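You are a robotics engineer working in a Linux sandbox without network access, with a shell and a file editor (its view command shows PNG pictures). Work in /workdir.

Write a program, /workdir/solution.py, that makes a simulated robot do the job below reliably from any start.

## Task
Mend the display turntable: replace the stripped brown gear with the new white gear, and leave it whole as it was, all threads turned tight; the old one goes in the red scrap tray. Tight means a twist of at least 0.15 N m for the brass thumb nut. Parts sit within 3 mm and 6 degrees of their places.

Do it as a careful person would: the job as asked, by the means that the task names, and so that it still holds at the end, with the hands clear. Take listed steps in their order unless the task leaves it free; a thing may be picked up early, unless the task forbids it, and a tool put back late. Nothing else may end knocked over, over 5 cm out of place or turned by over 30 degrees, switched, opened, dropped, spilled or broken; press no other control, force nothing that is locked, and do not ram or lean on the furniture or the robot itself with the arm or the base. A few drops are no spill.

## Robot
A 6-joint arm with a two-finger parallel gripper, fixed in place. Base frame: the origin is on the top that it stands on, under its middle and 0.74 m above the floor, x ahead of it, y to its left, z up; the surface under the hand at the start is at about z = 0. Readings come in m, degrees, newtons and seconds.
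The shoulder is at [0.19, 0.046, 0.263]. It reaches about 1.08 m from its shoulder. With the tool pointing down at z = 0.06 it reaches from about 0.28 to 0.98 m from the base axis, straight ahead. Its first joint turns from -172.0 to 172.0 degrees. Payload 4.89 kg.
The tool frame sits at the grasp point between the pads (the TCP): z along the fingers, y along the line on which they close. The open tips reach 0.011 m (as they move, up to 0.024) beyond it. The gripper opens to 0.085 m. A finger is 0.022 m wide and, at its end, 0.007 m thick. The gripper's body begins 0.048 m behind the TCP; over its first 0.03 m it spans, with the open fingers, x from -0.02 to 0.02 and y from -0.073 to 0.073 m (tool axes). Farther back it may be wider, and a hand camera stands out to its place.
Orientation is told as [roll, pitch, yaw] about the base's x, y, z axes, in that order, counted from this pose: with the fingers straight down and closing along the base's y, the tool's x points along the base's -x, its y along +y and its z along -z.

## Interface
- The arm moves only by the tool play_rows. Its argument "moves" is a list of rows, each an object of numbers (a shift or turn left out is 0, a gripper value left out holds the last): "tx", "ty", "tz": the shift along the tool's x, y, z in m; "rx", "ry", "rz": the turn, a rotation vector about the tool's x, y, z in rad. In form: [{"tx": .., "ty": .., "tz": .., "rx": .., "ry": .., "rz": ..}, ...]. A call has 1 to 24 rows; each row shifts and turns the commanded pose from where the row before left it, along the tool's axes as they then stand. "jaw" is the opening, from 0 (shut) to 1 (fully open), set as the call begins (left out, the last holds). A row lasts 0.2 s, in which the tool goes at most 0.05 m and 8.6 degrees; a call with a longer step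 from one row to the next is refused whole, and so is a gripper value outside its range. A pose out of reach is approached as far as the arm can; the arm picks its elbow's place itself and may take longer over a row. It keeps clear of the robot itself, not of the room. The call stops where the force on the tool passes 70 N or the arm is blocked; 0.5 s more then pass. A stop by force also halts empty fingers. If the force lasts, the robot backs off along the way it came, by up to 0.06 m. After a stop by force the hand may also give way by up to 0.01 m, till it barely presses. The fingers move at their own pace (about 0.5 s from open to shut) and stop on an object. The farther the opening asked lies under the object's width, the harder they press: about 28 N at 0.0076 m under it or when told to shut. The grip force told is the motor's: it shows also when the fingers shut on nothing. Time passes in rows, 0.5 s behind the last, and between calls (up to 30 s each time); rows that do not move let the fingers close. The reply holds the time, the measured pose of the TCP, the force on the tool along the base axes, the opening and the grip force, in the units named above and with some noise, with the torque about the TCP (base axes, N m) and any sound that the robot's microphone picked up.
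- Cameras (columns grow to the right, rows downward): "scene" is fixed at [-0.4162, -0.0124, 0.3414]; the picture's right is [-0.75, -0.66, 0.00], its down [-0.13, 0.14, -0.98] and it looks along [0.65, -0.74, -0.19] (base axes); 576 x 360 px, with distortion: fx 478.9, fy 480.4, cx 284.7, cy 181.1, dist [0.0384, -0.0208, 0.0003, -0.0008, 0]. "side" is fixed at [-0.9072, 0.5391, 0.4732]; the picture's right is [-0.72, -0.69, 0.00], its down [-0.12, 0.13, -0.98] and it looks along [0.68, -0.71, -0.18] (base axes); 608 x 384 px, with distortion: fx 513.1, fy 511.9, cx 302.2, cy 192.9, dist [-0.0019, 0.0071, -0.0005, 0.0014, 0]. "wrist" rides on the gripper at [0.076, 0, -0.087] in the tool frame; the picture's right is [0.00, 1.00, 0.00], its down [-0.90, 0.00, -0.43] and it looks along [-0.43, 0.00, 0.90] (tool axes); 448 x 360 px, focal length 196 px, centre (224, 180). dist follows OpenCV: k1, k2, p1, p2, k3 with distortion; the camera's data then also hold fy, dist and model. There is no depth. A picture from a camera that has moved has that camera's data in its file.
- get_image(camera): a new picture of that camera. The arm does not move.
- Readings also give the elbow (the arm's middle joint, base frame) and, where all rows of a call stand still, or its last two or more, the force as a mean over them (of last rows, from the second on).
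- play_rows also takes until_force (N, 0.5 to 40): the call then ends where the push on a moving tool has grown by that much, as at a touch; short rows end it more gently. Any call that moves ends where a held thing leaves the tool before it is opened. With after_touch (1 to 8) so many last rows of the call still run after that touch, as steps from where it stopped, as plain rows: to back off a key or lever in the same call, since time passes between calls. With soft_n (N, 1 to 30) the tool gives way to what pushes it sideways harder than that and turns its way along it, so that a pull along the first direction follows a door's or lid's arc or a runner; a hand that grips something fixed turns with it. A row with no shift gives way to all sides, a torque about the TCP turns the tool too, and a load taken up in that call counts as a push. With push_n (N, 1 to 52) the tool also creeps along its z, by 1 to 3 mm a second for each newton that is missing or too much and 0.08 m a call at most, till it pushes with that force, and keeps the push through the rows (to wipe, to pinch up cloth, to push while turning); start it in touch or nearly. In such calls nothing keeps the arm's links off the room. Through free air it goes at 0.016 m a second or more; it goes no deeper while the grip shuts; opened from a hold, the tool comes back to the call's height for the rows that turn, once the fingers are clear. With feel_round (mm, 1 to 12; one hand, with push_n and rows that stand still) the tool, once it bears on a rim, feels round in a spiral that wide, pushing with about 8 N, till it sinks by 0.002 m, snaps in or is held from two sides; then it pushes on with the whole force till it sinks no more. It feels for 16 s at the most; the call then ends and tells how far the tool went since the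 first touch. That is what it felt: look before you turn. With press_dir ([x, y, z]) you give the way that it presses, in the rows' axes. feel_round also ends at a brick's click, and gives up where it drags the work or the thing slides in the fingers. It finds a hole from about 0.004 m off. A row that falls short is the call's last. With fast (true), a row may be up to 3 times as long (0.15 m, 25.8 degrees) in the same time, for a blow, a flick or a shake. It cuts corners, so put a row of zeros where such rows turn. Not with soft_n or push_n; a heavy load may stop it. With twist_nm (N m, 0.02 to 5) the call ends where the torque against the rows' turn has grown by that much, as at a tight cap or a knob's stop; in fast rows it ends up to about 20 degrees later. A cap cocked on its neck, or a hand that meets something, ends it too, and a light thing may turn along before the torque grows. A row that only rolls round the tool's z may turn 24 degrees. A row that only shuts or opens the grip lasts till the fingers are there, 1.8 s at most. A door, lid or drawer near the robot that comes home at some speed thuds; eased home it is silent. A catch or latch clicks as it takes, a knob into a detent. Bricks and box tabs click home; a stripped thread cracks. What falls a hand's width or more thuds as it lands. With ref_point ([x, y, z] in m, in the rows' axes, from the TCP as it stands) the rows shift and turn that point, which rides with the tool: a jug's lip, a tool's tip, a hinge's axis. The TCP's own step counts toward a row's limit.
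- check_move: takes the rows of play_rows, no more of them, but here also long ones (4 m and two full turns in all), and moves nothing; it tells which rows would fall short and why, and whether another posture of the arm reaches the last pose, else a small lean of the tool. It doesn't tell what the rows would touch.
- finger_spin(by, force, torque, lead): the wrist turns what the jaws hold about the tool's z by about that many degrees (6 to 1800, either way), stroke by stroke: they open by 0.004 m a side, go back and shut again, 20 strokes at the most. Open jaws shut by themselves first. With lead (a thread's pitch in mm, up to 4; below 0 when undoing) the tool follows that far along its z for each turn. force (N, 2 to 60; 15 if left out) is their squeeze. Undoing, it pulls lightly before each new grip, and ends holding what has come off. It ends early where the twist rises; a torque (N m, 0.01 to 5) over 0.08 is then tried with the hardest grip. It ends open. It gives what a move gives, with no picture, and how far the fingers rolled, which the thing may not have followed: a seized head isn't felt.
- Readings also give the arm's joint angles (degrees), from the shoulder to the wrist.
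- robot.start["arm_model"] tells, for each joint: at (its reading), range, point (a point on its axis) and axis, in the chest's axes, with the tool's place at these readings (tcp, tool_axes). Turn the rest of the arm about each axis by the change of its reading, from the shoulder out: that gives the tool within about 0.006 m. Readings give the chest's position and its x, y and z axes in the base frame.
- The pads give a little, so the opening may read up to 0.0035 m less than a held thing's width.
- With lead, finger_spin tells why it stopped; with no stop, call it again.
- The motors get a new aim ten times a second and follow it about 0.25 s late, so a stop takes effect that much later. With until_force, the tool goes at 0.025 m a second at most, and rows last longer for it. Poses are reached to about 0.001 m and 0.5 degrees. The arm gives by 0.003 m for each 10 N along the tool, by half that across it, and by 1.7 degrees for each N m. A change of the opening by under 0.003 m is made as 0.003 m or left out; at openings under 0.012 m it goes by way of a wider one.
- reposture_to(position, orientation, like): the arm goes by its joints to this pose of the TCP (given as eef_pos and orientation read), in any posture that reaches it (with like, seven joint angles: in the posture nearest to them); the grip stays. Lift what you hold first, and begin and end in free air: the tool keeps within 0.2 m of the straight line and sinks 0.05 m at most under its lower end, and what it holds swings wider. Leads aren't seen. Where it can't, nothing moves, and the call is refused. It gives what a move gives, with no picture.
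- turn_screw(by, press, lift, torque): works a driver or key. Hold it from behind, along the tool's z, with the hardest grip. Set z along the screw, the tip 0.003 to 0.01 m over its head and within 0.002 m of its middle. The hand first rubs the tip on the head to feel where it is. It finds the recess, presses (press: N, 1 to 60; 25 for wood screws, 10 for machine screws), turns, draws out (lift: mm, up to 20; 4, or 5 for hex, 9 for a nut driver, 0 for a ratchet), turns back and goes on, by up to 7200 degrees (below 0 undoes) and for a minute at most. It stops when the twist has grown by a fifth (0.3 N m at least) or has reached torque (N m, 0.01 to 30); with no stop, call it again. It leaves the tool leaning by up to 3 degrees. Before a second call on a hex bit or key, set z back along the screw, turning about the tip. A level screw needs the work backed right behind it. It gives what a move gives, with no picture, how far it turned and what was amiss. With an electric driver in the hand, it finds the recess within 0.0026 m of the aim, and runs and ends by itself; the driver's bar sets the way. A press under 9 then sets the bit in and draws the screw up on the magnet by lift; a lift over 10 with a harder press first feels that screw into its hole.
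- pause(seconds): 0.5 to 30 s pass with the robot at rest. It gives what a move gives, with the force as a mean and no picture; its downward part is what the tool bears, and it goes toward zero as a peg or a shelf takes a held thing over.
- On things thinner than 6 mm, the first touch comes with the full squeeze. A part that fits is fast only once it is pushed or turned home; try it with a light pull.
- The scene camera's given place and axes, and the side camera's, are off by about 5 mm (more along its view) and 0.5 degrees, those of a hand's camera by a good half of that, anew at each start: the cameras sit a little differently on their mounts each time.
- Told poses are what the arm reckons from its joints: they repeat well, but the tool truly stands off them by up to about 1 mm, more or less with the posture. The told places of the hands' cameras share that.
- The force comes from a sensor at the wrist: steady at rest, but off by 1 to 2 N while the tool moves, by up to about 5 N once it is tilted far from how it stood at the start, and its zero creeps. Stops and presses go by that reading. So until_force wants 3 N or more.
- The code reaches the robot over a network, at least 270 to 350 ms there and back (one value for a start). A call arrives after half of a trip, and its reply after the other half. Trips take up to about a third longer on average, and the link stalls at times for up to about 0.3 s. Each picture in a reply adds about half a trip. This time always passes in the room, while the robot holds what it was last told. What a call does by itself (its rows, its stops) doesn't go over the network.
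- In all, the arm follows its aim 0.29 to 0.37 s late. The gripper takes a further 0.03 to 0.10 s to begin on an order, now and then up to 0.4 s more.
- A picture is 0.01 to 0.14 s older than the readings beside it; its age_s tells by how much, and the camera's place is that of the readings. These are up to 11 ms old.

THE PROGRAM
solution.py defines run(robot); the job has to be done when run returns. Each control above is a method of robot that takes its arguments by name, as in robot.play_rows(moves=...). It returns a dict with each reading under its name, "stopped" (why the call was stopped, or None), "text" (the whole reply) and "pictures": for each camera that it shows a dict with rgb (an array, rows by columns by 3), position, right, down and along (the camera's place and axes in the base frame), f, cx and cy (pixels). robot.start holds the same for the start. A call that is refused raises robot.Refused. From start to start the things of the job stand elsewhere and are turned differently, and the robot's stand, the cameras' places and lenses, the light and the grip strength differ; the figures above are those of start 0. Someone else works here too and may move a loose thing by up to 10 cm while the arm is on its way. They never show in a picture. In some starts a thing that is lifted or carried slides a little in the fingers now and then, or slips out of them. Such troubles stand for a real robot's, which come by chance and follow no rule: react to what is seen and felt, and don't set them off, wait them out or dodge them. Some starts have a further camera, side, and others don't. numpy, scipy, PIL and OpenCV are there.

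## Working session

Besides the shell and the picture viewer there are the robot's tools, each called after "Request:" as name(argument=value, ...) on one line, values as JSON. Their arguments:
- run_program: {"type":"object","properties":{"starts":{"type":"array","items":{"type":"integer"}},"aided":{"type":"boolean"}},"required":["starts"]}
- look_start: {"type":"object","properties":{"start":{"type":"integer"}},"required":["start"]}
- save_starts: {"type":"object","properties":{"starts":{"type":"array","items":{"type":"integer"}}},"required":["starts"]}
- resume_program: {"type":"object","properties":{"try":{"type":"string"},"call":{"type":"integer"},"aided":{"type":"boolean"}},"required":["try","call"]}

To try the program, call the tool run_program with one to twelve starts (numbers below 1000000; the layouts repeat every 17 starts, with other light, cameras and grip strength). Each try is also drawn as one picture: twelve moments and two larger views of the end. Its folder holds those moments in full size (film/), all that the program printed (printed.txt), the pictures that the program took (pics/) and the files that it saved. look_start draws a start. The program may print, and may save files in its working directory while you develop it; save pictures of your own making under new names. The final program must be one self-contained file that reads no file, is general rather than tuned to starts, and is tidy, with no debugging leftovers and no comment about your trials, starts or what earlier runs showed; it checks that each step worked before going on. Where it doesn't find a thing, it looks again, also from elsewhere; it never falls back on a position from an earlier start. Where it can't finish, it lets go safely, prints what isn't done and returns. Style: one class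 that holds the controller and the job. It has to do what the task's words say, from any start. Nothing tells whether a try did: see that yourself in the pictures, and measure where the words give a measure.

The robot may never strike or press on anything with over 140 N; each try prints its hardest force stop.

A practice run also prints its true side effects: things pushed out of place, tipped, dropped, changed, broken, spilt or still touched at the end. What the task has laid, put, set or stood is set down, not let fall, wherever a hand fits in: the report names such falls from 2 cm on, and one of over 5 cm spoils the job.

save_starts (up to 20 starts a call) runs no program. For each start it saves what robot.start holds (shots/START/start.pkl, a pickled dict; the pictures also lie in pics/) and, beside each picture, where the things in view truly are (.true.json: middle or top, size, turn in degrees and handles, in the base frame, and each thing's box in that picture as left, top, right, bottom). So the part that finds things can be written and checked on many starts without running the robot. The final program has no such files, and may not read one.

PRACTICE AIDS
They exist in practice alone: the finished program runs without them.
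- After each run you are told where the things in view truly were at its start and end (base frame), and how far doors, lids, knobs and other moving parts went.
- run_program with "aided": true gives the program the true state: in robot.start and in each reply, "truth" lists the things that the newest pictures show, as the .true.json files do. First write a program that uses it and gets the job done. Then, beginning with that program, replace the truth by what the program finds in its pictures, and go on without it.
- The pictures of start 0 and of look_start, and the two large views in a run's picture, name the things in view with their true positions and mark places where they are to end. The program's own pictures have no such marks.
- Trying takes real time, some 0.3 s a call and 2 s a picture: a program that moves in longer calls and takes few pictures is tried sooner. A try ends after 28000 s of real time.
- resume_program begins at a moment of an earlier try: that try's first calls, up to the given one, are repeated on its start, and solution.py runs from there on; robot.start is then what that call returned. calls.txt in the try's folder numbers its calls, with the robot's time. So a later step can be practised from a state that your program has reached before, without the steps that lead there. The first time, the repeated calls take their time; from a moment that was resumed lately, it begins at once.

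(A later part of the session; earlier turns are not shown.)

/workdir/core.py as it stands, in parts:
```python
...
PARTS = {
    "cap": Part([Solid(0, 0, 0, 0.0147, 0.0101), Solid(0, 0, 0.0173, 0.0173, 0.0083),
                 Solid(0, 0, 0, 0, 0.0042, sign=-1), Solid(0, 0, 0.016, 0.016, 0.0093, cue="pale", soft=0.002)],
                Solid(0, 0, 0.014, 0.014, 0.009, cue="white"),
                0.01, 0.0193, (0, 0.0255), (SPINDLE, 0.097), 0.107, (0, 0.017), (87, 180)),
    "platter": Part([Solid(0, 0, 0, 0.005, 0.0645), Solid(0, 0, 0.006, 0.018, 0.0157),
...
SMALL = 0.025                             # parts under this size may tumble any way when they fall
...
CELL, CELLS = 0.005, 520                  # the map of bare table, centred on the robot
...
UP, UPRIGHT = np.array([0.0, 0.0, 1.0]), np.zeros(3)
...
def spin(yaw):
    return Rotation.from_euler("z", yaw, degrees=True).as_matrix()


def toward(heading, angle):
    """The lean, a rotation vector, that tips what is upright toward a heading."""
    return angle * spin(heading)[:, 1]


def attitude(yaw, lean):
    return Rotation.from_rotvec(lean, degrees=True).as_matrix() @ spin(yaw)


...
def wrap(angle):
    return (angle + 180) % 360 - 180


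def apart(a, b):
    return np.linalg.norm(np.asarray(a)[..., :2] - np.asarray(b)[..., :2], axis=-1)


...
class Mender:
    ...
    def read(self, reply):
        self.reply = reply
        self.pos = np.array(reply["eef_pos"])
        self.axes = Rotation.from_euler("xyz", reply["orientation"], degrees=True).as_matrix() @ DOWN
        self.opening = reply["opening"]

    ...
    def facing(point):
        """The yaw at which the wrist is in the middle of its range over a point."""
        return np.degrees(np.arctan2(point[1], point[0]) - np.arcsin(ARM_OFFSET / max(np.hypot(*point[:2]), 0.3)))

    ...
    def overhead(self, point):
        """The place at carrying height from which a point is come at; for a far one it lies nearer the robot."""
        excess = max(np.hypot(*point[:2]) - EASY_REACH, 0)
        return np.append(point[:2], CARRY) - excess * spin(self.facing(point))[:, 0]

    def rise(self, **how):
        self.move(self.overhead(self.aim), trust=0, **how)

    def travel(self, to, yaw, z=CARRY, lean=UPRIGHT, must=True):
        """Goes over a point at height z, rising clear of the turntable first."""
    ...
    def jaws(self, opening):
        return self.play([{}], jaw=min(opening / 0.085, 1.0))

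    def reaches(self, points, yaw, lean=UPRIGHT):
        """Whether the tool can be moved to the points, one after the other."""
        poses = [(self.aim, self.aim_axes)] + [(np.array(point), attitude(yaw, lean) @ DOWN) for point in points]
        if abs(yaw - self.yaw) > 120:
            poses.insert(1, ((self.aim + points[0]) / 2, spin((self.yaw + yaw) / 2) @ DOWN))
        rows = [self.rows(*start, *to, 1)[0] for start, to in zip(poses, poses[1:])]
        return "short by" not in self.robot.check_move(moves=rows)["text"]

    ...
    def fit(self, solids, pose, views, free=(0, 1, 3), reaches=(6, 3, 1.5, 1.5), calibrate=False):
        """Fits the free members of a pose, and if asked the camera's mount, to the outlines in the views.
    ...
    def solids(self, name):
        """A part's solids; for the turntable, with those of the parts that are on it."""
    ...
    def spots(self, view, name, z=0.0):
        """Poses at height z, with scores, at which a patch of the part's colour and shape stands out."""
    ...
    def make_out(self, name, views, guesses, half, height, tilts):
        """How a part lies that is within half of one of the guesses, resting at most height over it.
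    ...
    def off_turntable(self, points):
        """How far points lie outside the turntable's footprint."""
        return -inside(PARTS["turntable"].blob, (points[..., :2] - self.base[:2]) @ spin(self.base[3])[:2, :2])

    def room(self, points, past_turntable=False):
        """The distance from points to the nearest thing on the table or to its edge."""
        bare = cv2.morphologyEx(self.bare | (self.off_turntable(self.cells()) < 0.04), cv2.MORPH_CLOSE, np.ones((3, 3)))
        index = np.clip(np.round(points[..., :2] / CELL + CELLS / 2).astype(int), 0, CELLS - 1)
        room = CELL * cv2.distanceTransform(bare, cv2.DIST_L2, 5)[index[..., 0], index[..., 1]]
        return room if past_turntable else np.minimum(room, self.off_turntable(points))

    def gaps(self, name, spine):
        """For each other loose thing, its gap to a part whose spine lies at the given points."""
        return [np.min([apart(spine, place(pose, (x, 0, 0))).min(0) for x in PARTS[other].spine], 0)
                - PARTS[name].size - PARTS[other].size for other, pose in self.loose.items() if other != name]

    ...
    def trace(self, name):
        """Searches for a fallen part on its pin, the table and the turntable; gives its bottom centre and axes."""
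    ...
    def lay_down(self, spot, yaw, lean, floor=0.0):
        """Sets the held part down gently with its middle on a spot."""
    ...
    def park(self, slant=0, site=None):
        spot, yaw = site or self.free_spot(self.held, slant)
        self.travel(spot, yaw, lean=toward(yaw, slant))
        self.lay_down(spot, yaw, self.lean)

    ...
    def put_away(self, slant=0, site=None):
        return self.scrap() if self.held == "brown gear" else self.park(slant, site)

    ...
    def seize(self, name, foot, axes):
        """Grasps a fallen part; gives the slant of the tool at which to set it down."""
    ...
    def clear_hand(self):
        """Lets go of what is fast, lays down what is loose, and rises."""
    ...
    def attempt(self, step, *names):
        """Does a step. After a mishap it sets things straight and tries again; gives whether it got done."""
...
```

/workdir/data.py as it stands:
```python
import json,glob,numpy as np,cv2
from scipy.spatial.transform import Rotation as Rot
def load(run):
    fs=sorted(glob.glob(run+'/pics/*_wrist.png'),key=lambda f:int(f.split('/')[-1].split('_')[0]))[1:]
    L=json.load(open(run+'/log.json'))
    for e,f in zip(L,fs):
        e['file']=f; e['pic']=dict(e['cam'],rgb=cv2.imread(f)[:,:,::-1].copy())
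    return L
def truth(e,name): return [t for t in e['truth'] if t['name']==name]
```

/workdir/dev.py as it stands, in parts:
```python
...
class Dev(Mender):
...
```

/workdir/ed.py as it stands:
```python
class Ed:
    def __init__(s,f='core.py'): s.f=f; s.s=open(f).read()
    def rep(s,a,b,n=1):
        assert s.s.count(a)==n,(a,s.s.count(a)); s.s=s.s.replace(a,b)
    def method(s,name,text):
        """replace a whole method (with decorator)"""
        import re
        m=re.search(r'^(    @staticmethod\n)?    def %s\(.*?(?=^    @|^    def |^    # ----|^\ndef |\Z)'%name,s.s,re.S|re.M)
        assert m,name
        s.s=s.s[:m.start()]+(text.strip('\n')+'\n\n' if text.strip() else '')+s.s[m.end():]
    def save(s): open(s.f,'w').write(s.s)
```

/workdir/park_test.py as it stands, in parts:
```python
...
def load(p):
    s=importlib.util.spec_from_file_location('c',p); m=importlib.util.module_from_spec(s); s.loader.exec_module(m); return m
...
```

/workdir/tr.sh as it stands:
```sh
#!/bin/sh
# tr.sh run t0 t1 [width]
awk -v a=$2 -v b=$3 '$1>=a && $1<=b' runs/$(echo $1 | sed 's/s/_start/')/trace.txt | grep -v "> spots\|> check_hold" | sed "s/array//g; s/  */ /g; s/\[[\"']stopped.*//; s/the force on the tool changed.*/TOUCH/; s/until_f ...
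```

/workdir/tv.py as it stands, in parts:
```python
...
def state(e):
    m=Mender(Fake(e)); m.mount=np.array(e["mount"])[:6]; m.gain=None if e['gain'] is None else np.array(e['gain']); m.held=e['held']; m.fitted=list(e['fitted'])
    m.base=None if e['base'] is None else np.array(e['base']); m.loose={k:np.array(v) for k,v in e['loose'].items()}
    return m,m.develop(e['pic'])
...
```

View /workdir/tmp/m.png

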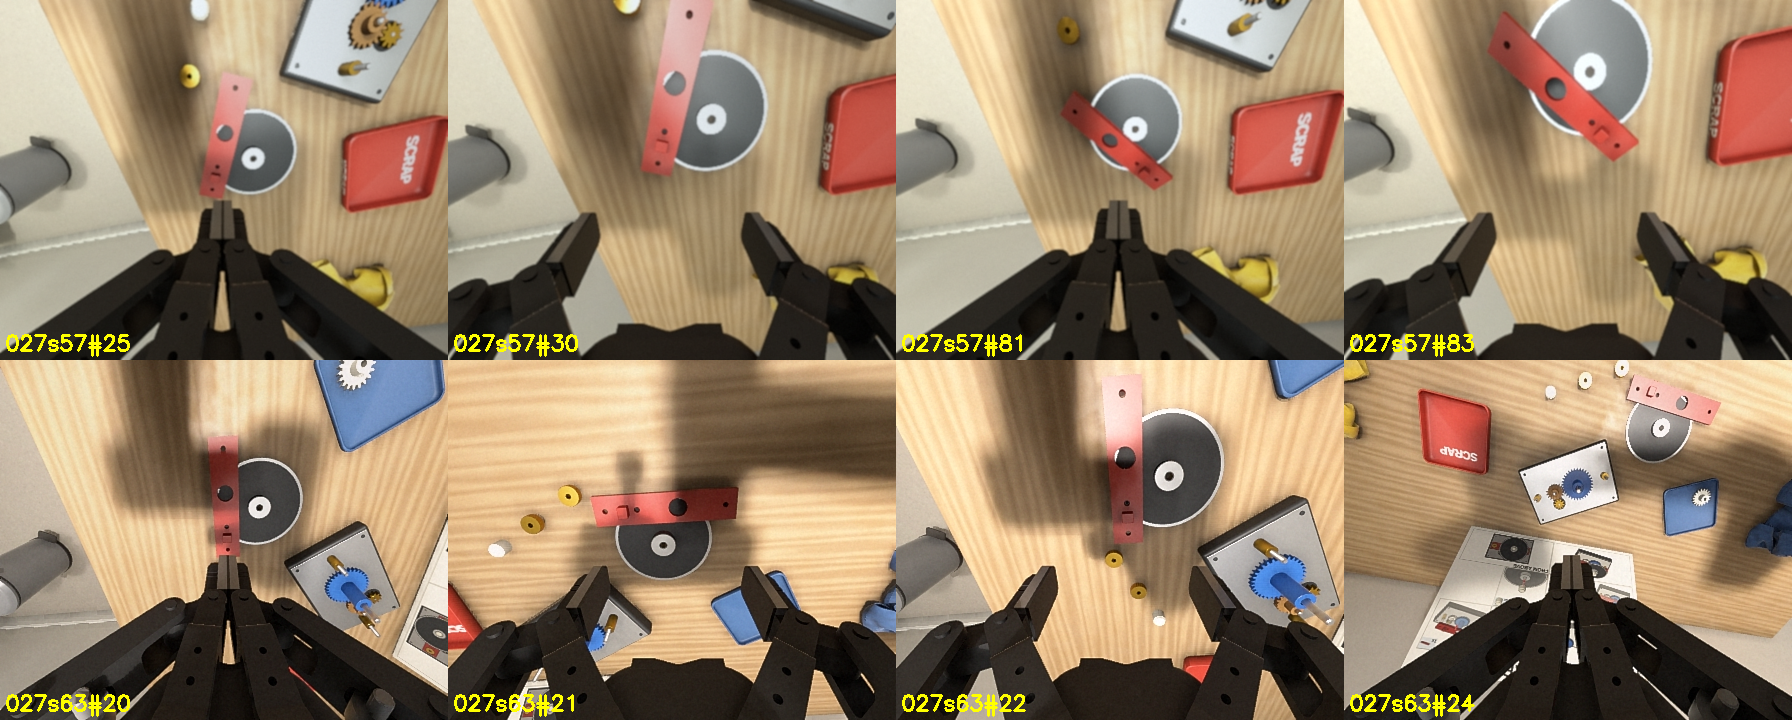

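```bash
cd /workdir; cat > t20.py <<'E'
from tv import *
import re,time,sys
cases=[]
for run in ['027_start55','027_start57','027_start63','027_start58']:
    L=load('runs/'+run); last=None; seen=set()
    for line in open(f'runs/{run}/trace.txt'):
        m=re.search(r'look #(\d+)',line)
        if m: last=int(m[1])
        if 'make_out bridge' in line and 'TRUE [(' in line:
            g=[float(x) for x in re.search(r'bridge \d+ \[(.*?)\]',line)[1].split()]
            tr=re.search(r'TRUE \[\(\[(.*?)\], (\d+)',line); t=[float(x) for x in tr[1].split(',')]
            key=(tuple(np.round(t,2)),tuple(g))
            if key in seen: continue
            seen.add(key); cases.append((run,L[last-2:last+1],np.array(g),t,int(tr[2]),float(re.search(r' q (\S+)',line)[1])))
import pickle; pickle.dump(cases,open('tmp/bridge_cases.pkl','wb'))
for c in cases: print(c[0],c[2],c[3:],truth(c[1][-1],'red gear bridge')[0]['yaw'])
E
python3 t20.py
```

```text
027_start55 [  0.52  -0.01   0.   156.  ] ([0.521, -0.006, 0.015], 0, 0.17) -21.0
027_start55 [ 0.94  0.01  0.   48.  ] ([0.941, 0.013, 0.01], 0, 0.18) 47.0
027_start55 [ 0.55 -0.01  0.   24.  ] ([0.551, -0.008, 0.015], 0, 0.19) 21.0
027_start55 [ 0.94  0.01  0.   48.  ] ([0.942, 0.013, 0.01], 0, 0.16) 47.0
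027_start55 [ 0.54 -0.03  0.    6.  ] ([0.534, -0.023, 0.015], 0, 0.17) 8.0
027_start55 [ 0.92 -0.01  0.   48.  ] ([0.92, -0.01, 0.01], 0, 0.18) 46.0
027_start55 [0.45 0.15 0.   0.  ] ([0.448, 0.149, 0.021], 9, 0.25) -1.0
027_start55 [ 0.92 -0.01  0.   48.  ] ([0.92, -0.009, 0.01], 0, 0.15) 47.0
027_start55 [  0.68  -0.07   0.   162.  ] ([0.68, -0.072, 0.006], 175, 0.15) -18.0
027_start55 [  0.7   -0.06   0.   162.  ] ([0.69, -0.052, 0.006], 175, 0.02) -21.0
027_start55 [  0.69  -0.06   0.   162.  ] ([0.69, -0.052, 0.006], 175, 0.02) -21.0
027_start55 [  0.7   -0.06   0.   162.  ] ([0.69, -0.052, 0.006], 175, 0.02) -21.0
027_start57 [ 0.06 -0.66  0.   66.  ] ([0.057, -0.657, 0.015], 0, 0.07) -115.0
027_start57 [ 0.11 -0.48  0.   96.  ] ([0.114, -0.478, 0.01], 0, 0.1) -84.0
027_start57 [  0.07  -0.71   0.   132.  ] ([0.069, -0.708, 0.021], 22, -0.02) -50.0
027_start57 [  0.07  -0.71   0.   132.  ] ([0.069, -0.708, 0.021], 22, -0.02) -50.0
027_start57 [  0.1   -0.74   0.   132.  ] ([0.069, -0.708, 0.021], 22, -0.08) -50.0
027_start57 [  0.07  -0.71   0.   132.  ] ([0.069, -0.708, 0.021], 22, -0.02) -50.0
027_start57 [  0.1   -0.75   0.   132.  ] ([0.069, -0.708, 0.021], 22, -0.08) -50.0
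027_start57 [  0.07  -0.71   0.   132.  ] ([0.069, -0.708, 0.021], 22, -0.01) -50.0
027_start57 [  0.1   -0.74   0.   132.  ] ([0.069, -0.708, 0.021], 22, -0.08) -50.0
027_start63 [ 0.14 -0.5   0.   90.  ] ([0.137, -0.513, 0.015], 0, -0.01) -93.0
027_start63 [ 0.14 -0.51  0.   84.  ] ([0.137, -0.513, 0.015], 0, 0.2) -93.0
027_start63 [  0.49  -0.36   0.   102.  ] ([0.491, -0.355, 0.01], 0, 0.23) -79.0
027_start63 [ 0.17 -0.48  0.   36.  ] ([0.172, -0.483, 0.015], 0, 0.31) -146.0
027_start63 [  0.48  -0.29   0.   102.  ] ([0.479, -0.296, 0.01], 0, 0.21) -79.0
027_start63 [  0.14  -0.56   0.   144.  ] ([0.137, -0.558, 0.015], 0, 0.31) -34.0
027_start63 [  0.16  -0.37   0.   144.  ] ([0.155, -0.37, 0.01], 0, 0.22) -33.0
027_start63 [ 0.06 -0.64  0.   78.  ] ([0.062, -0.637, 0.01], 0, 0.2) -104.0
027_start63 [  0.2   -0.73   0.   108.  ] ([0.199, -0.73, 0.01], 0, 0.27) -72.0
027_start63 [  0.13  -0.35   0.   144.  ] ([0.13, -0.354, 0.01], 0, 0.24) -34.0
027_start58 [ 0.15 -0.94  0.   42.  ] ([0.146, -0.939, 0.01], 0, 0.17) -135.0
027_start58 [ 0.15 -0.94  0.   48.  ] ([0.146, -0.939, 0.01], 0, 0.16) -135.0
027_start58 [ 0.14 -0.94  0.   48.  ] ([0.146, -0.939, 0.01], 0, 0.16) -135.0
027_start58 [ 0.15 -0.94  0.   48.  ] ([0.146, -0.939, 0.01], 0, 0.16) -135.0
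```

```bash
cd /workdir; python3 - <<'E'
from ed import Ed
e=Ed()
e.rep('''                axes = attitude(guess[3] + yaw, toward(heading, tilt))
''','''                axes = attitude(guess[3] + yaw, toward(guess[3] + heading, tilt))
''')
e.save()
E
cat > t21.py <<'E'
from tv import *
import pickle,time,sys
cases=pickle.load(open('tmp/bridge_cases.pkl','rb'))
for i in [0,4,6,8,9,12,13,14,17,21,22,31]:
    run,es,g,t,tilt,q0=cases[i]
    views=[state(e)[1] for e in es]; m=state(es[-1])[0]; out=[]
    t0=time.time()
    fits=[m.fit(m.solids('bridge'),g+(0,0,0,y),views,reaches=(10,6,3,1.5)) for y in (0,180)]
    p,sh=max(fits,key=lambda f:f[1])
    for guess,half,h,tilts in ((g,0.014,0.006,(12,22)),(p,0.008,0.006,(12,22))):
        t0=time.time(); q,f,R=m.make_out('bridge',views,[guess],half,h,tilts)
        c=f+R@(0,0,0.01); out.append('q %.2f err %s tilt %.0f yaw %.0f t %.0f'%(q,((c-t)*1000).round(0),np.degrees(np.arccos(R[2,2].clip(-1,1))),wrap(np.degrees(np.arctan2(R[1,0],R[0,0]))-truth(es[-1],'red gear bridge')[0]['yaw']),time.time()-t0))
    print(i,run[4:],'tilt',tilt,'q0',q0,'share %.2f'%sh,' || '.join(out),flush=True)
E
python3 t21.py
```

```text
0 start55 tilt 0 q0 0.17 share 0.31 q 0.17 err [-0. -1. -1.] tilt 0 yaw -1 t 7 || q 0.20 err [-1. -1.  1.] tilt 11 yaw 0 t 4
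4 start55 tilt 0 q0 0.17 share 0.41 q 0.18 err [-1. -1. -1.] tilt 0 yaw 0 t 5 || q 0.18 err [-1. -1. -1.] tilt 0 yaw -0 t 4
6 start55 tilt 9 q0 0.25 share 0.28 q 0.25 err [ 0. -1.  1.] tilt 11 yaw 0 t 5 || q 0.24 err [ 0. -0.  1.] tilt 11 yaw -1 t 4
8 start55 tilt 175 q0 0.15 share 0.31 q 0.12 err [-3. -1. 13.] tilt 11 yaw -1 t 5 || q 0.13 err [-3. -0. 12.] tilt 11 yaw -1 t 4
9 start55 tilt 175 q0 0.02 share 0.30 q 0.02 err [0. 1. 8.] tilt 0 yaw 1 t 6 || q 0.13 err [-2.  1. 12.] tilt 11 yaw -1 t 4
12 start57 tilt 0 q0 0.07 share 0.33 q 0.07 err [-1.  1. -1.] tilt 0 yaw 1 t 5 || q 0.07 err [-1.  1. -1.] tilt 0 yaw 1 t 4
13 start57 tilt 0 q0 0.1 share 0.68 q 0.10 err [-1.  2.  2.] tilt 0 yaw -0 t 6 || q 0.10 err [-1.  2.  2.] tilt 0 yaw -0 t 4
14 start57 tilt 22 q0 -0.02 share 0.19 q -0.00 err [-1.  1. -0.] tilt 20 yaw 2 t 6 || q 0.10 err [-0.  2. -0.] tilt 20 yaw -1 t 4
17 start57 tilt 22 q0 -0.02 share 0.21 q -0.01 err [-1.  0. -0.] tilt 22 yaw 2 t 6 || q 0.10 err [-0.  2. -0.] tilt 20 yaw -1 t 4
21 start63 tilt 0 q0 -0.01 share 0.39 q 0.21 err [ 0. -1. -1.] tilt 0 yaw 1 t 6 || q 0.26 err [-1. -1. -0.] tilt 11 yaw -0 t 4
22 start63 tilt 0 q0 0.2 share 0.39 q 0.20 err [ 0. -1. -1.] tilt 0 yaw 1 t 5 || q 0.23 err [-1. -1. -1.] tilt 0 yaw -0 t 4
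31 start58 tilt 0 q0 0.17 share 0.83 q 0.16 err [ 2. -2. -1.] tilt 0 yaw 1 t 6 || q 0.25 err [-1.  0. -0.] tilt 12 yaw 0 t 4
```

```bash
cd /workdir; python3 - <<'E'
from ed import Ed
e=Ed()
e.rep('''toward(guess[3] + heading, tilt))''','''toward(heading, tilt))''')
e.rep('''            for spot, score in self.spots(view, name):
                in_tray = apart(spot, last) < 0.08 or apart(spot, self.loose.get("scrap tray", last)) < 0.07
                fresh = score > least and apart(tried, spot).min() > 0.012 and apart(spot, last) < 0.5
                if fresh and self.off_turntable(spot) > 0 and (in_tray or self.room(spot) > CELL):
                    tried.append(spot[:3])
                    yield [spot], 0.008, 0.006, part.tilts
                    self.jaws(0)
''','''            for spot, score in self.spots(view, name):
                in_tray = "scrap tray" in self.loose and apart(spot, self.loose["scrap tray"]) < 0.08
                if in_tray and part.blob.cue == "red":
                    continue
                fresh = score > least and apart(tried, spot).min() > 0.012 and apart(spot, last) < 0.5
                likely = in_tray or apart(spot, last) < 0.08 or self.room(spot) > CELL
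                if fresh and likely and self.off_turntable(spot) > 0:
                    tried.append(spot[:3])
                    yield [spot], 0.008 if part.size < SMALL else 0.014, 0.006, part.tilts
                    self.jaws(0)
''')
e.save()
E
cat > t21.py <<'E'
from tv import *
import pickle,time,sys
cases=pickle.load(open('tmp/bridge_cases.pkl','rb'))
for i in [0,1,2,3,4,5,6,7,12,13,21,22,23,24,25,26,27,28,29,30,31,32]:
    run,es,g,t,tilt,q0=cases[i]
    views=[state(e)[1] for e in es]; m=state(es[-1])[0]
    t0=time.time(); q,f,R=m.make_out('bridge',views,[g],0.014,0.006,(12,))
    c=f+R@(0,0,0.01); print(i,run[4:],'tilt',tilt,'q0',q0,'q %.2f err %s tilt %.0f yaw %.0f t %.0f'%(q,((c-t)*1000).round(0),np.degrees(np.arccos(R[2,2].clip(-1,1))),wrap(np.degrees(np.arctan2(R[1,0],R[0,0]))-truth(es[-1],'red gear bridge')[0]['yaw']),time.time()-t0),flush=True)
E
python3 t21.py; grep -h "make_out bridge" runs/027_start{57,63}/trace.txt | grep "TRUE \[\]" | sed 's/  */ /g' | cut -c1-110 | sort -u -k5,6 | head -30; python3 - <<'E'
import json
for s in (57,63):
    L=json.load(open(f'/workdir/runs/027_start{s}/log.json')); print(L[-1]['loose']['scrap tray'])
E
```

```text
0 start55 tilt 0 q0 0.17 q 0.17 err [-0. -1. -1.] tilt 0 yaw -1 t 4
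1 start55 tilt 0 q0 0.18 q 0.18 err [-0. -1.  0.] tilt 0 yaw -1 t 4
2 start55 tilt 0 q0 0.19 q 0.19 err [-1. -0. -1.] tilt 0 yaw -1 t 4
3 start55 tilt 0 q0 0.16 q 0.16 err [-1.  0. -0.] tilt 0 yaw -1 t 4
4 start55 tilt 0 q0 0.17 q 0.18 err [-1. -1. -1.] tilt 0 yaw 0 t 4
5 start55 tilt 0 q0 0.18 q 0.19 err [-1.  0.  0.] tilt 0 yaw 0 t 4
6 start55 tilt 9 q0 0.25 q 0.25 err [ 0. -1.  1.] tilt 11 yaw 0 t 4
7 start55 tilt 0 q0 0.15 q 0.16 err [-1.  0. -0.] tilt 0 yaw -1 t 4
12 start57 tilt 0 q0 0.07 q 0.07 err [-1.  1. -1.] tilt 0 yaw 1 t 4
13 start57 tilt 0 q0 0.1 q 0.10 err [-1.  2.  2.] tilt 0 yaw -0 t 4
21 start63 tilt 0 q0 -0.01 q 0.21 err [ 0. -1. -1.] tilt 0 yaw 1 t 3
22 start63 tilt 0 q0 0.2 q 0.20 err [ 0. -1. -1.] tilt 0 yaw 1 t 4
23 start63 tilt 0 q0 0.23 q 0.24 err [-1. -1.  1.] tilt 0 yaw 1 t 4
24 start63 tilt 0 q0 0.31 q 0.30 err [-0. -1. -1.] tilt 0 yaw -0 t 4
25 start63 tilt 0 q0 0.21 q 0.21 err [-1.  0.  1.] tilt 0 yaw 1 t 4
26 start63 tilt 0 q0 0.31 q 0.31 err [-1.  0. -1.] tilt 0 yaw 0 t 3
27 start63 tilt 0 q0 0.22 q 0.17 err [-1. -1.  1.] tilt 0 yaw -1 t 3
28 start63 tilt 0 q0 0.2 q 0.20 err [-1. -0.  1.] tilt 0 yaw -0 t 4
29 start63 tilt 0 q0 0.27 q 0.26 err [-1. -1.  2.] tilt 0 yaw -0 t 3
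30 start63 tilt 0 q0 0.24 q 0.24 err [-1.  0.  1.] tilt 0 yaw 0 t 4
31 start58 tilt 0 q0 0.17 q 0.16 err [ 2. -2. -1.] tilt 0 yaw 1 t 4
32 start58 tilt 0 q0 0.16 q 0.16 err [ 1. -2. -1.] tilt 0 yaw -1 t 3
 996.5 make_out bridge 1 [ 0.074 -0.614 0. 66. ] (0.008, 0.006, (12,)) q -0.03 [ 0.0743 -0.62 0.0059] tilt 11 
 720.7 make_out bridge 1 [ 0.131 -0.568 0. 84. ] (0.008, 0.006, (12,)) q -0.05 [ 0.1327 -0.5743 0.004 ] tilt 0
 935.9 make_out bridge 1 [ 0.132 -0.567 0. 84. ] (0.008, 0.006, (12,)) q -0.03 [ 0.1335 -0.574 0.004 ] tilt 0 
 868.3 make_out bridge 1 [ 0.228 -0.908 0. 90. ] (0.008, 0.006, (12,)) q -0.04 [ 2.332e-01 -8.991e-01 5.000e-0
 665.9 make_out bridge 1 [ 0.229 -0.907 0. 90. ] (0.008, 0.006, (12,)) q -0.04 [ 0.2322 -0.901 0.0095] tilt 12
 810.9 make_out bridge 1 [ 0.232 -0.937 0. 90. ] (0.008, 0.006, (12,)) q 0.04 [ 0.2398 -0.9452 0.0075] tilt 11
 2168.7 make_out bridge 1 [ 0.243 -0.754 0. 90. ] (0.008, 0.006, (12,)) q -0.11 [ 0.2487 -0.7609 0.01 ] tilt 1
 2538.6 make_out bridge 1 [ 0.244 -0.754 0. 90. ] (0.008, 0.006, (12,)) q -0.10 [ 0.2492 -0.7625 0.0185] tilt 
 1223.2 make_out bridge 1 [ 0.245 -0.765 0. 90. ] (0.008, 0.006, (12,)) q -0.08 [ 0.2481 -0.7721 0.009 ] tilt 
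 757.6 make_out bridge 1 [ 0.246 -0.766 0. 90. ] (0.008, 0.006, (12,)) q -0.08 [ 0.2487 -0.773 0.01 ] tilt 11 
 1851.1 make_out bridge 1 [ 0.247 -0.766 0. 90. ] (0.008, 0.006, (12,)) q -0.08 [ 0.2479 -0.7719 0.0075] tilt 
 689.2 make_out bridge 1 [ 0.262 -0.981 0. 0. ] (0.008, 0.006, (12,)) q -0.03 [ 0.2577 -0.9767 -0.004 ] tilt 1
 786.0 make_out bridge 1 [ 0.264 -0.875 0. 0. ] (0.008, 0.006, (12,)) q 0.01 [ 0.266 -0.8769 0.0105] tilt 12 T
 903.5 make_out bridge 1 [ 0.274 -0.978 0. 0. ] (0.008, 0.006, (12,)) q -0.04 [ 0.274 -0.9742 0.0011] tilt 13 
 1561.7 make_out bridge 1 [ 0.276 -0.801 0. 0. ] (0.008, 0.006, (12,)) q -0.11 [ 0.2693 -0.793 -0.0055] tilt 0
 858.3 make_out bridge 1 [ 0.277 -0.801 0. 0. ] (0.008, 0.006, (12,)) q -0.10 [ 0.2688 -0.7929 -0.0065] tilt 0
 1322.8 make_out bridge 1 [ 0.278 -0.801 0. 0. ] (0.008, 0.006, (12,)) q -0.12 [ 0.2723 -0.7932 0. ] tilt 0 TR
 2328.2 make_out bridge 1 [ 0.279 -0.802 0. 0. ] (0.008, 0.006, (12,)) q -0.14 [ 0.2872 -0.7998 -0.0025] tilt 
 806.2 make_out bridge 1 [ 0.282 -0.699 0. 0. ] (0.008, 0.006, (12,)) q -0.03 [ 0.2851 -0.7014 0.0125] tilt 13
 1271.3 make_out bridge 1 [ 0.283 -0.698 0. 0. ] (0.008, 0.006, (12,)) q -0.02 [ 0.2901 -0.7017 0.0115] tilt 1
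 2242.7 make_out bridge 1 [ 0.284 -0.7 0. 0. ] (0.008, 0.006, (12,)) q -0.02 [ 0.2905 -0.7014 0.0095] tilt 11 
 1518.6 make_out bridge 1 [ 0.286 -0.701 0. 0. ] (0.008, 0.006, (12,)) q -0.03 [ 0.295 -0.7007 0.006 ] tilt 11
 706.3 make_out bridge 1 [ 0.289 -0.804 0. 0. ] (0.008, 0.006, (12,)) q -0.13 [ 0.296 -0.8003 -0.007 ] tilt 0 
 1194.9 make_out bridge 1 [ 0.291 -0.803 0. 0. ] (0.008, 0.006, (12,)) q -0.15 [ 0.2874 -0.7997 -0.002 ] tilt 
 1494.7 make_out bridge 1 [ 0.292 -0.802 0. 0. ] (0.008, 0.006, (12,)) q -0.15 [ 0.2969 -0.7984 0.0114] tilt 1
 829.8 make_out bridge 1 [ 0.294 -0.699 0. 0. ] (0.008, 0.006, (12,)) q -0.01 [ 0.2913 -0.7015 0.01 ] tilt 12 
 1969.0 make_out bridge 1 [ 0.295 -0.7 0. 0. ] (0.008, 0.006, (12,)) q -0.02 [ 0.2914 -0.7016 0.01 ] tilt 11 T
 1294.9 make_out bridge 1 [ 0.296 -0.698 0. 0. ] (0.008, 0.006, (12,)) q -0.02 [ 0.2955 -0.701 0.011 ] tilt 13
 1246.2 make_out bridge 1 [ 0.305 -0.799 0. 0. ] (0.008, 0.006, (12,)) q -0.12 [ 0.2962 -0.7899 -0.008 ] tilt 
 781.1 make_out bridge 1 [ 0.306 -0.801 0. 0. ] (0.008, 0.006, (12,)) q -0.14 [ 0.3118 -0.7928 -0.008 ] tilt 0
[0.2916998190350658, -0.7436416804725204, 0.0, 1.0359646049801257]
[0.27794277249557525, -0.9209927814634363, 0.0, -1.3436564067704881]
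```

```bash
cd /workdir; cat > exp5.py <<'E'

# ======== experiment: parts at the edge of the reach ========
def experiment(s):
    s.attempt(s.survey)
    for n in ('cap','platter','near nut','far nut','bridge'): s.attempt(s.take_off,n)
    rng=np.random.default_rng(int(abs(s.base[0])*1e5))
    for name,how in (('bridge','pick'),('near nut','pick'),('platter','pick'),('cap','seize'),('bridge','seize')):
        s.step=name
        if not s.attempt(s.pick_up,name): break
        part=PARTS[name]; b=np.degrees(np.arctan2(s.base[1],s.base[0])); site=None
        for r in (0.955,0.945,0.935,0.92):
            for a in sorted(np.arange(-40,41,3),key=abs):
                spot=r*spin(b+a)[:2,0]; yaw=s.facing(spot)+rng.choice([0,45,-45,90])
                spine=spot+np.outer(part.spine,spin(yaw)[:2,0])
                if s.room(spine).min()>part.size+0.02 and min(s.gaps(name,spine))>0.03 and s.reaches([s.overhead(spot),(*spot,0.07),(*spot,0.015)],yaw):
                    site=spot,yaw; break
            if site: break
        if not site: print('no site',name); s.park(); continue
        s.travel(s.overhead(spot),yaw); s.lay_down(spot,yaw,UPRIGHT); s.rise()
        t0=s.reply['t']; print('\n'+name,how,'r=%.3f t=%.0f'%(r,t0),end=': ')
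        if how=='pick':
            s.loose[name][:2]*=1-0.09/r
            if not s.attempt(s.pick_up,name): break
            s.park()
        else:
            try: s.put_away(s.seize(name,*s.trace(name)))
            except RuntimeError as e: print('<%s>'%e); s.clear_hand(); continue
        print('OK %.0fs r=%.2f'%(s.reply['t']-t0,np.hypot(*s.loose[name][:2])),end='')
    s.attempt(s.withdraw)
Dev.run=experiment
E
cat core.py dev.py exp5.py > solution.py; python3 -c "import ast;ast.parse(open('solution.py').read())"; awk 'length>120' core.py
```

```text
(no output)
```

Request:
run_program(starts=[58,55,56,61], aided=true)

```text
start 58: the program ran to its end; ended at 1143 s after 818 calls; force stops 0; side effects: none; picture: runs/028_start58/film.png
truly, at the start (base frame, m): turntable base middle [0.193, -0.59, 0.054], turned -68.0 degrees; large blue gear middle [0.187, -0.575, 0.053], turned -68.0 degrees; new white gear middle [0.339, -0.389, 0.014], turned 113.0 degrees; red gear bridge middle [0.193, -0.59, 0.061], turned -68.0 degrees; turntable platter middle [0.187, -0.575, 0.087], turned -68.0 degrees; brass thumb nut middle [0.165, -0.521, 0.066], turned -68.0 degrees; brass thumb nut middle [0.22, -0.658, 0.066], turned -68.0 degrees; white spindle cap middle [0.187, -0.575, 0.106], turned -68.0 degrees; red scrap tray top [0.355, -0.934, 0.004], turned -127.0 degrees; blue spares tray middle [0.328, -0.371, 0.006], turned -52.0 degrees; turntable leaflet middle [0.535, -0.607, 0.133], turned -91.0 degrees
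truly, at the end (base frame, m): turntable base middle [0.193, -0.59, 0.054], turned -68.0 degrees; large blue gear middle [0.187, -0.575, 0.053], turned -68.0 degrees; new white gear middle [0.339, -0.389, 0.014], turned 113.0 degrees; red gear bridge middle [0.17, -0.386, 0.01], turned -45.0 degrees; turntable platter middle [0.08, -0.776, 0.009], turned -48.0 degrees; brass thumb nut middle [0.005, -0.594, 0.007], turned -28.0 degrees; brass thumb nut middle [0.275, -0.775, 0.007], turned -63.0 degrees; white spindle cap middle [0.034, -0.655, 0.009], turned -135.0 degrees; stripped brown gear middle [0.207, -0.621, 0.039], turned -68.0 degrees; red scrap tray top [0.355, -0.934, 0.004], turned -127.0 degrees; blue spares tray middle [0.328, -0.371, 0.006], turned -52.0 degrees; blue t-shirt middle [0.287, -0.092, 0.046], its own corners (two of the hem, then the upper outer ends) [[0.293, -0.065, 0.046], [0.195, -0.104, 0.001], [0.272, -0.066, 0.001], [0.353, -0.207, 0.001]], the middle of its top edge [0.277, -0.123, 0.008], 12% lying open; turntable leaflet middle [0.535, -0.607, 0.133], turned -91.0 degrees

bridge pick r=0.920 t=616: OK 106s r=0.42
near nut pick r=0.935 t=764: OK 35s r=0.60
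platter pick r=0.935 t=837: OK 34s r=0.78
cap seize r=0.935 t=909: [cap q0.27 z1 tilt0 true[0]] OK 59s r=0.66
bridge seize r=0.920 t=1009: [bridge q0.23 z0 tilt0 true[0]] OK 126s r=0.42finished t=1143

start 55: the program ran to its end; ended at 1033 s after 563 calls; force stops 0; side effects: none; picture: runs/028_start55/film.png
truly, at the start (base frame, m): turntable base middle [0.659, 0.209, 0.054], turned -2.0 degrees; large blue gear middle [0.643, 0.209, 0.053], turned -2.0 degrees; new white gear middle [0.35, 0.331, 0.014], turned -92.0 degrees; red gear bridge middle [0.659, 0.209, 0.061], turned -2.0 degrees; turntable platter middle [0.643, 0.209, 0.087], turned -2.0 degrees; brass thumb nut middle [0.585, 0.211, 0.066], turned -2.0 degrees; brass thumb nut middle [0.733, 0.206, 0.066], turned -2.0 degrees; white spindle cap middle [0.643, 0.209, 0.106], turned -2.0 degrees; stripped brown gear middle [0.694, 0.209, 0.039], turned -2.0 degrees; red scrap tray top [0.868, 0.306, 0.004], turned 10.0 degrees; blue spares tray middle [0.375, 0.309, 0.006], turned 7.0 degrees; blue t-shirt middle [0.042, 0.287, 0.046], its own corners (two of the hem, then the upper outer ends) [[0.015, 0.293, 0.046], [0.054, 0.195, 0.001], [0.017, 0.272, 0.001], [0.158, 0.353, 0.001]], the middle of its top edge [0.073, 0.277, 0.008], 12% lying open; turntable leaflet middle [0.599, 0.52, 0.133], turned 6.0 degrees
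truly, at the end (base frame, m): turntable base middle [0.656, 0.207, 0.054], turned -2.0 degrees; large blue gear middle [0.641, 0.208, 0.053], turned -2.0 degrees; new white gear middle [0.35, 0.331, 0.014], turned -92.0 degrees; red gear bridge middle [0.949, 0.071, 0.01], turned -48.0 degrees; turntable platter middle [0.545, 0.035, 0.009], turned -2.0 degrees; brass thumb nut middle [0.74, 0.036, 0.007], turned 0.0 degrees; brass thumb nut middle [0.455, 0.156, 0.007], turned 12.0 degrees; white spindle cap middle [0.67, 0.032, 0.009], turned -135.0 degrees; stripped brown gear middle [0.691, 0.208, 0.039], turned -2.0 degrees; red scrap tray top [0.868, 0.307, 0.004], turned 10.0 degrees; yellow duster middle [1.126, 0.243, 0.016], its own corners [[1.093, 0.288, 0.001], [1.18, 0.353, 0.001], [1.086, 0.149, 0.005], [1.053, 0.131, 0.011]], 24% lying open; red scrap tray middle [0.868, 0.307, 0.011], turned 10.0 degrees

bridge pick r=0.955 t=600: t=621 bridge Trouble: the bridge slipped out of the fingers.
[bridge q0.17 z1 tilt0 true[0]] [bridge q0.18 z1 tilt0 true[0]] OK 207s r=0.92
near nut pick r=0.955 t=840: OK 33s r=0.74no site platter

cap seize r=0.955 t=941: [cap q0.24 z0 tilt0 true[0]] OK 61s r=0.67t=1033 bridge ENDED the bridge slipped out of the fingers

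start 56: the program ran to its end; ended at 662 s after 385 calls; force stops 0; side effects: none; picture: runs/028_start56/film.png
truly, at the start (base frame, m): turntable base middle [0.282, -0.468, 0.054], turned -146.0 degrees; large blue gear middle [0.295, -0.459, 0.053], turned -146.0 degrees; new white gear middle [0.316, -0.191, 0.014], turned -60.0 degrees; red gear bridge middle [0.282, -0.468, 0.061], turned -146.0 degrees; turntable platter middle [0.295, -0.459, 0.087], turned -146.0 degrees; brass thumb nut middle [0.343, -0.426, 0.066], turned -146.0 degrees; brass thumb nut middle [0.221, -0.51, 0.066], turned -146.0 degrees; white spindle cap middle [0.295, -0.459, 0.106], turned -146.0 degrees; stripped brown gear middle [0.254, -0.489, 0.039], turned -146.0 degrees; red scrap tray top [0.31, -0.703, 0.004], turned -80.0 degrees; blue spares tray middle [0.358, -0.213, 0.006], turned -66.0 degrees; blue t-shirt middle [0.287, 0.058, 0.046], its own corners (two of the hem, then the upper outer ends) [[0.293, 0.085, 0.046], [0.195, 0.046, 0.001], [0.272, 0.084, 0.001], [0.353, -0.057, 0.001]], the middle of its top edge [0.277, 0.027, 0.008], 12% lying open
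truly, at the end (base frame, m): turntable base middle [0.283, -0.469, 0.054], turned -146.0 degrees; large blue gear middle [0.296, -0.46, 0.053], turned -146.0 degrees; new white gear middle [0.316, -0.191, 0.014], turned -60.0 degrees; red gear bridge middle [0.075, -0.777, 0.019], turned -58.0 degrees; turntable platter middle [0.11, -0.579, 0.009], turned -146.0 degrees; brass thumb nut middle [0.11, -0.7, 0.007], turned -150.0 degrees; brass thumb nut middle [0.005, -0.64, 0.007], turned -146.0 degrees; white spindle cap middle [0.171, -0.339, 0.009], turned -146.0 degrees; stripped brown gear middle [0.255, -0.49, 0.039], turned -146.0 degrees; red scrap tray top [0.31, -0.703, 0.004], turned -80.0 degrees; red scrap tray middle [0.31, -0.703, 0.011], turned -80.0 degrees; yellow duster middle [0.243, -1.026, 0.016], its own corners [[0.289, -0.993, 0.001], [0.353, -1.079, 0.001], [0.149, -0.986, 0.005], [0.131, -0.953, 0.011]], 24% lying open

bridge pick r=0.945 t=630: t=662 bridge ENDED the bridge slipped out of the fingers

start 61: the program ran to its end; ended at 611 s after 315 calls; force stops 0; side effects: tt bridge is still touched; picture: runs/028_start61/film.png
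truly, at the start (base frame, m): turntable base middle [0.15, -0.575, 0.054], turned -69.0 degrees; large blue gear middle [0.145, -0.56, 0.053], turned -69.0 degrees; new white gear middle [0.295, -0.365, 0.014], turned 95.0 degrees; red gear bridge middle [0.15, -0.575, 0.061], turned -69.0 degrees; turntable platter middle [0.145, -0.56, 0.087], turned -69.0 degrees; brass thumb nut middle [0.124, -0.506, 0.066], turned -69.0 degrees; brass thumb nut middle [0.177, -0.644, 0.066], turned -69.0 degrees; white spindle cap middle [0.145, -0.56, 0.106], turned -69.0 degrees; stripped brown gear middle [0.164, -0.607, 0.039], turned -69.0 degrees; red scrap tray top [0.338, -0.857, 0.004], turned -118.0 degrees; blue spares tray middle [0.268, -0.349, 0.006], turned -81.0 degrees; blue t-shirt middle [0.287, -0.092, 0.046], its own corners (two of the hem, then the upper outer ends) [[0.293, -0.065, 0.046], [0.195, -0.104, 0.001], [0.272, -0.066, 0.001], [0.353, -0.207, 0.001]], the middle of its top edge [0.277, -0.123, 0.008], 12% lying open; turntable leaflet middle [0.557, -0.596, 0.133], turned -86.0 degrees
truly, at the end (base frame, m): turntable base middle [0.151, -0.573, 0.054], turned -69.0 degrees; large blue gear middle [0.145, -0.558, 0.053], turned -69.0 degrees; new white gear middle [0.295, -0.365, 0.014], turned 95.0 degrees; red gear bridge middle [0.127, -0.916, 0.056], turned -49.0 degrees; turntable platter middle [0.005, -0.685, 0.009], turned -69.0 degrees; brass thumb nut middle [0.35, -0.595, 0.007], turned -55.0 degrees; brass thumb nut middle [0.184, -0.775, 0.007], turned -72.0 degrees; white spindle cap middle [0.32, -0.536, 0.009], turned -69.0 degrees; stripped brown gear middle [0.165, -0.605, 0.039], turned -69.0 degrees; red scrap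 tray top [0.338, -0.857, 0.004], turned -118.0 degrees; red scrap tray middle [0.338, -0.857, 0.011], turned -118.0 degrees; yellow duster middle [0.243, -1.176, 0.016], its own corners [[0.289, -1.143, 0.001], [0.353, -1.229, 0.001], [0.149, -1.136, 0.005], [0.131, -1.103, 0.011]], 24% lying open
t=552 take_off bridge Trouble: the bridge slipped out of the fingers.
[bridge q0.23 z0 tilt0 true[0]] t=610 bridge ENDED the arm did not get to [ 0.133 -0.934  0.059]: it fell short
```

```bash
cd /workdir; for r in 028s55:590:623 028s55:1010:1034 028s56:622:663 028s61:535:553 028s61:598:612; do IFS=: read a b c <<< "$r"; echo == $r; ./tr.sh $a $b $c 250 | grep -v " fit \|recognise\| = " | tail -14; done
```

```text
== 028s55:590:623
 602.0 look #20 inspect/find/pick_up
 604.5 . 3 {} 0.9551 0.1944 0.155 | -0.1 -0.1 44.2 F 0.9 0.7 -0.7 Mz -0.02 op 0.0504 [out of reach, approached as far as the arm can: row 3 (row 3: joint 3 at its end (1 is at the shoulder); short by 0.006 m and 0.0 degrees)]
 604.5 look #21 inspect/pick_up/attempt
 604.5 > grasp bridge [0.9462 0.1819 0.024 ] 44.0233
 607.3 . 3 {jaw: 0.591} 0.8383 0.1823 0.1543 | -0.2 -0.3 44.2 F 1.0 0.5 -0.1 Mz -0.01 op 0.0504 
 615.4 . 31 {uf: 8} 0.9438 0.1806 0.0428 | -0.1 -0.1 44.2 F 0.7 0.4 -0.5 Mz 0.0 op 0.0504 
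 617.3 . 5 {uf: 5} 0.9436 0.1807 0.0239 | -0.1 -0.2 44.2 F 1.2 0.5 0.0 Mz 0.0 op 0.0504 
 619.3 . 1 {jaw: 0.0} 0.9437 0.1806 0.0242 | -0.1 -0.2 44.2 F 1.2 0.7 -0.1 Mz -0.01 op 0.0381 
 621.1 . 5 {} 0.8424 0.1816 0.1522 | 0.0 -0.2 44.2 F 1.0 0.6 -0.4 Mz -0.01 op 0.0 stopped in row 5: the held thing left the tool; the commande 
 621.1 !!! the bridge slipped out of the fingers
 621.1 > clear_hand
 622.5 . 1 {jaw: 0.141} 0.8427 0.1814 0.1524 | 0.1 0.0 44.2 F 1.0 0.6 -0.6 Mz 0.0 op 0.012 
 622.5 > retrieve bridge
 622.5 > trace bridge
== 028s55:1010:1034
 1012.2 . 3 {jaw: 0.591} 0.8614 0.0134 0.1549 | -0.1 0.1 46.5 F 1.1 1.2 -0.4 Mz -0.02 op 0.0499 
 1019.5 . 27 {uf: 8} 0.927 0.0002 0.0439 | 0.0 0.2 46.5 F 1.1 1.0 -0.4 Mz -0.01 op 0.0499 
 1021.5 . 5 {uf: 5} 0.9268 0.0003 0.0237 | 0.0 0.2 46.5 F 1.3 0.9 0.0 Mz 0.0 op 0.0499 
 1023.6 . 1 {jaw: 0.0} 0.9266 0.0003 0.0239 | 0.0 -0.1 46.5 F 0.5 0.8 0.2 Mz -0.01 op 0.0381 
 1025.4 . 4 {} 0.8603 0.0136 0.1551 | 0.0 0.0 46.5 F 1.4 1.4 -2.0 Mz -0.02 op 0.0381 
 1029.5 . 13 {} 0.8566 0.087 0.1552 | 0.1 -0.2 -51.7 F 0.8 0.8 -1.8 Mz -0.01 op 0.0381 
 1029.5 > lay_down [0.952 0.0751] -51.9625 [0. 0. 0.]
 1031.2 . 4 {} 0.9577 0.0669 0.0592 | 0.1 0.3 -52.1 F 0.8 0.9 -1.7 Mz 0.01 op 0.0381 
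 1033.0 . 16 {uf: 4.0} 0.9583 0.0673 0.0455 | 0.1 0.3 -52.1 F 0.8 1.0 -0.2 Mz 0.01 op 0.0 stopped in row 5: the held thing left the tool; the commande 
 1033.0 !!! the bridge slipped out of the fingers
== 028s56:622:663
 631.9 . 1 {} 0.3329 -0.8057 0.1547 | 0.2 0.0 -122.4 F 0.0 0.2 0.9 Mz 0.0 op 0.0503 
 631.9 look #20 inspect/find/pick_up
 634.5 . 3 {} 0.3605 -0.8662 0.1549 | 0.2 -0.2 -122.5 F 0.1 1.1 0.7 Mz 0.04 op 0.0503 [out of reach, approached as far as the arm can: row 3 (row 3: joint 3 at its end (1 is at the shoulder); short by 0.024 m and 0.0 degrees)]
 634.5 look #21 inspect/pick_up/attempt
 634.5 > grasp bridge [ 0.3805 -0.8705 0.024 ] -122.6133
 637.1 . 3 {jaw: 0.591} 0.3607 -0.7821 0.1547 | 0.2 -0.2 -122.5 F -0.4 0.0 0.9 Mz 0.02 op 0.0503 
 645.0 . 29 {uf: 8} 0.3803 -0.8697 0.0446 | 0.2 -0.1 -122.5 F -0.1 0.4 1.2 Mz 0.02 op 0.0503 
 647.1 . 6 {uf: 5} 0.3801 -0.8697 0.0241 | 0.1 -0.1 -122.5 F 0.1 0.7 0.7 Mz 0.04 op 0.0503 
 649.1 . 1 {jaw: 0.0} 0.3801 -0.8696 0.024 | 0.1 -0.1 -122.4 F -0.1 1.2 0.7 Mz 0.01 op 0.038 
 650.9 . 4 {} 0.3618 -0.7824 0.1546 | 0.1 -0.1 -122.5 F 0.0 0.2 -0.7 Mz 0.02 op 0.038 
 650.9 > free_spot bridge 0
 650.9 > parking_spot bridge 0 []
 661.9 . 12 {} 0.0981 -0.7755 0.1566 | -0.1 -0.1 -39.9 F 0.3 0.4 0.8 Mz 0.01 op 0.0 stopped in row 12: the held thing left the tool; the command [heard: thud, stopped in row 12: the held thing left the tool; the commanded pose is now the measured one
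 661.9 !!! the bridge slipped out of the fingers
== 028s61:535:553
 535.4 . 12 {uf: 8} 0.1549 -0.5824 0.0943 | -0.1 0.1 -68.8 F -0.6 -0.3 -0.6 Mz -0.01 op 0.0508 
 537.3 . 5 {uf: 5} 0.155 -0.5824 0.0746 | -0.1 0.0 -68.8 F -0.3 -0.3 -0.6 Mz 0.0 op 0.0508 
 539.2 . 1 {jaw: 0.0} 0.155 -0.5823 0.0746 | -0.1 0.0 -68.8 F -0.3 0.2 0.9 Mz -0.04 op 0.038 
 542.5 . 12 {uf: 8} 0.1546 -0.582 0.1081 | -0.1 0.0 -68.8 F -0.9 -0.2 -2.2 Mz -0.03 op 0.038 
 543.9 . 2 {} 0.1549 -0.5823 0.1553 | -0.1 0.0 -68.8 F -1.4 -0.1 -2.3 Mz -0.04 op 0.038 
 546.6 . 9 {} 0.0501 -0.8197 0.1555 | -0.2 0.1 -138.8 F -0.8 0.7 -2.3 Mz -0.02 op 0.038 
 546.6 > lay_down [ 0.05 -0.82] -138.9298 [ 0. -0. 0.]
 548.1 . 3 {} 0.0424 -0.8265 0.059 | -0.2 0.0 -138.7 F -0.5 0.4 -1.5 Mz -0.01 op 0.038 
 551.6 . 16 {uf: 4.0} 0.0424 -0.8282 0.0318 | 0.1 0.2 -138.7 F -0.7 0.0 2.2 Mz -0.03 op 0.0 stopped in row 13: the held thing left the tool; the command 
 551.6 !!! the bridge slipped out of the fingers
 551.6 > clear_hand
 553.0 . 1 {jaw: 0.141} 0.0425 -0.8285 0.0321 | 0.2 0.1 -138.7 F -0.4 -1.0 2.9 Mz -0.02 op 0.012 
== 028s61:598:612
 599.5 . 1 {jaw: 0.0} 0.0559 -0.8506 0.0238 | -0.1 -0.1 -139.0 F -0.3 0.8 1.0 Mz 0.06 op 0.038 
 601.2 . 4 {} 0.0557 -0.8508 0.1548 | -0.1 0.0 -139.0 F -0.7 0.1 -2.3 Mz -0.03 op 0.038 
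 608.6 . 12 {} 0.1318 -0.8516 0.1557 | -0.3 -0.2 -49.1 F 0.1 -1.1 -2.4 Mz -0.02 op 0.038 
 608.6 > lay_down [ 0.1268 -0.9264] -48.9281 [0. 0. 0.]
 610.4 . 4 {} 0.1336 -0.9235 0.0701 | -0.3 -0.2 -49.2 F -0.9 -0.1 -1.6 Mz -0.02 op 0.038 [out of reach, approached as far as the arm can: row 4 (row 4: joint 3 at its end (1 is at the shoulder); short by 0.015 m and 0.0 degrees)]
 610.4 !!! the arm did not get to [ 0.133 -0.934 0.059]: it fell short
```

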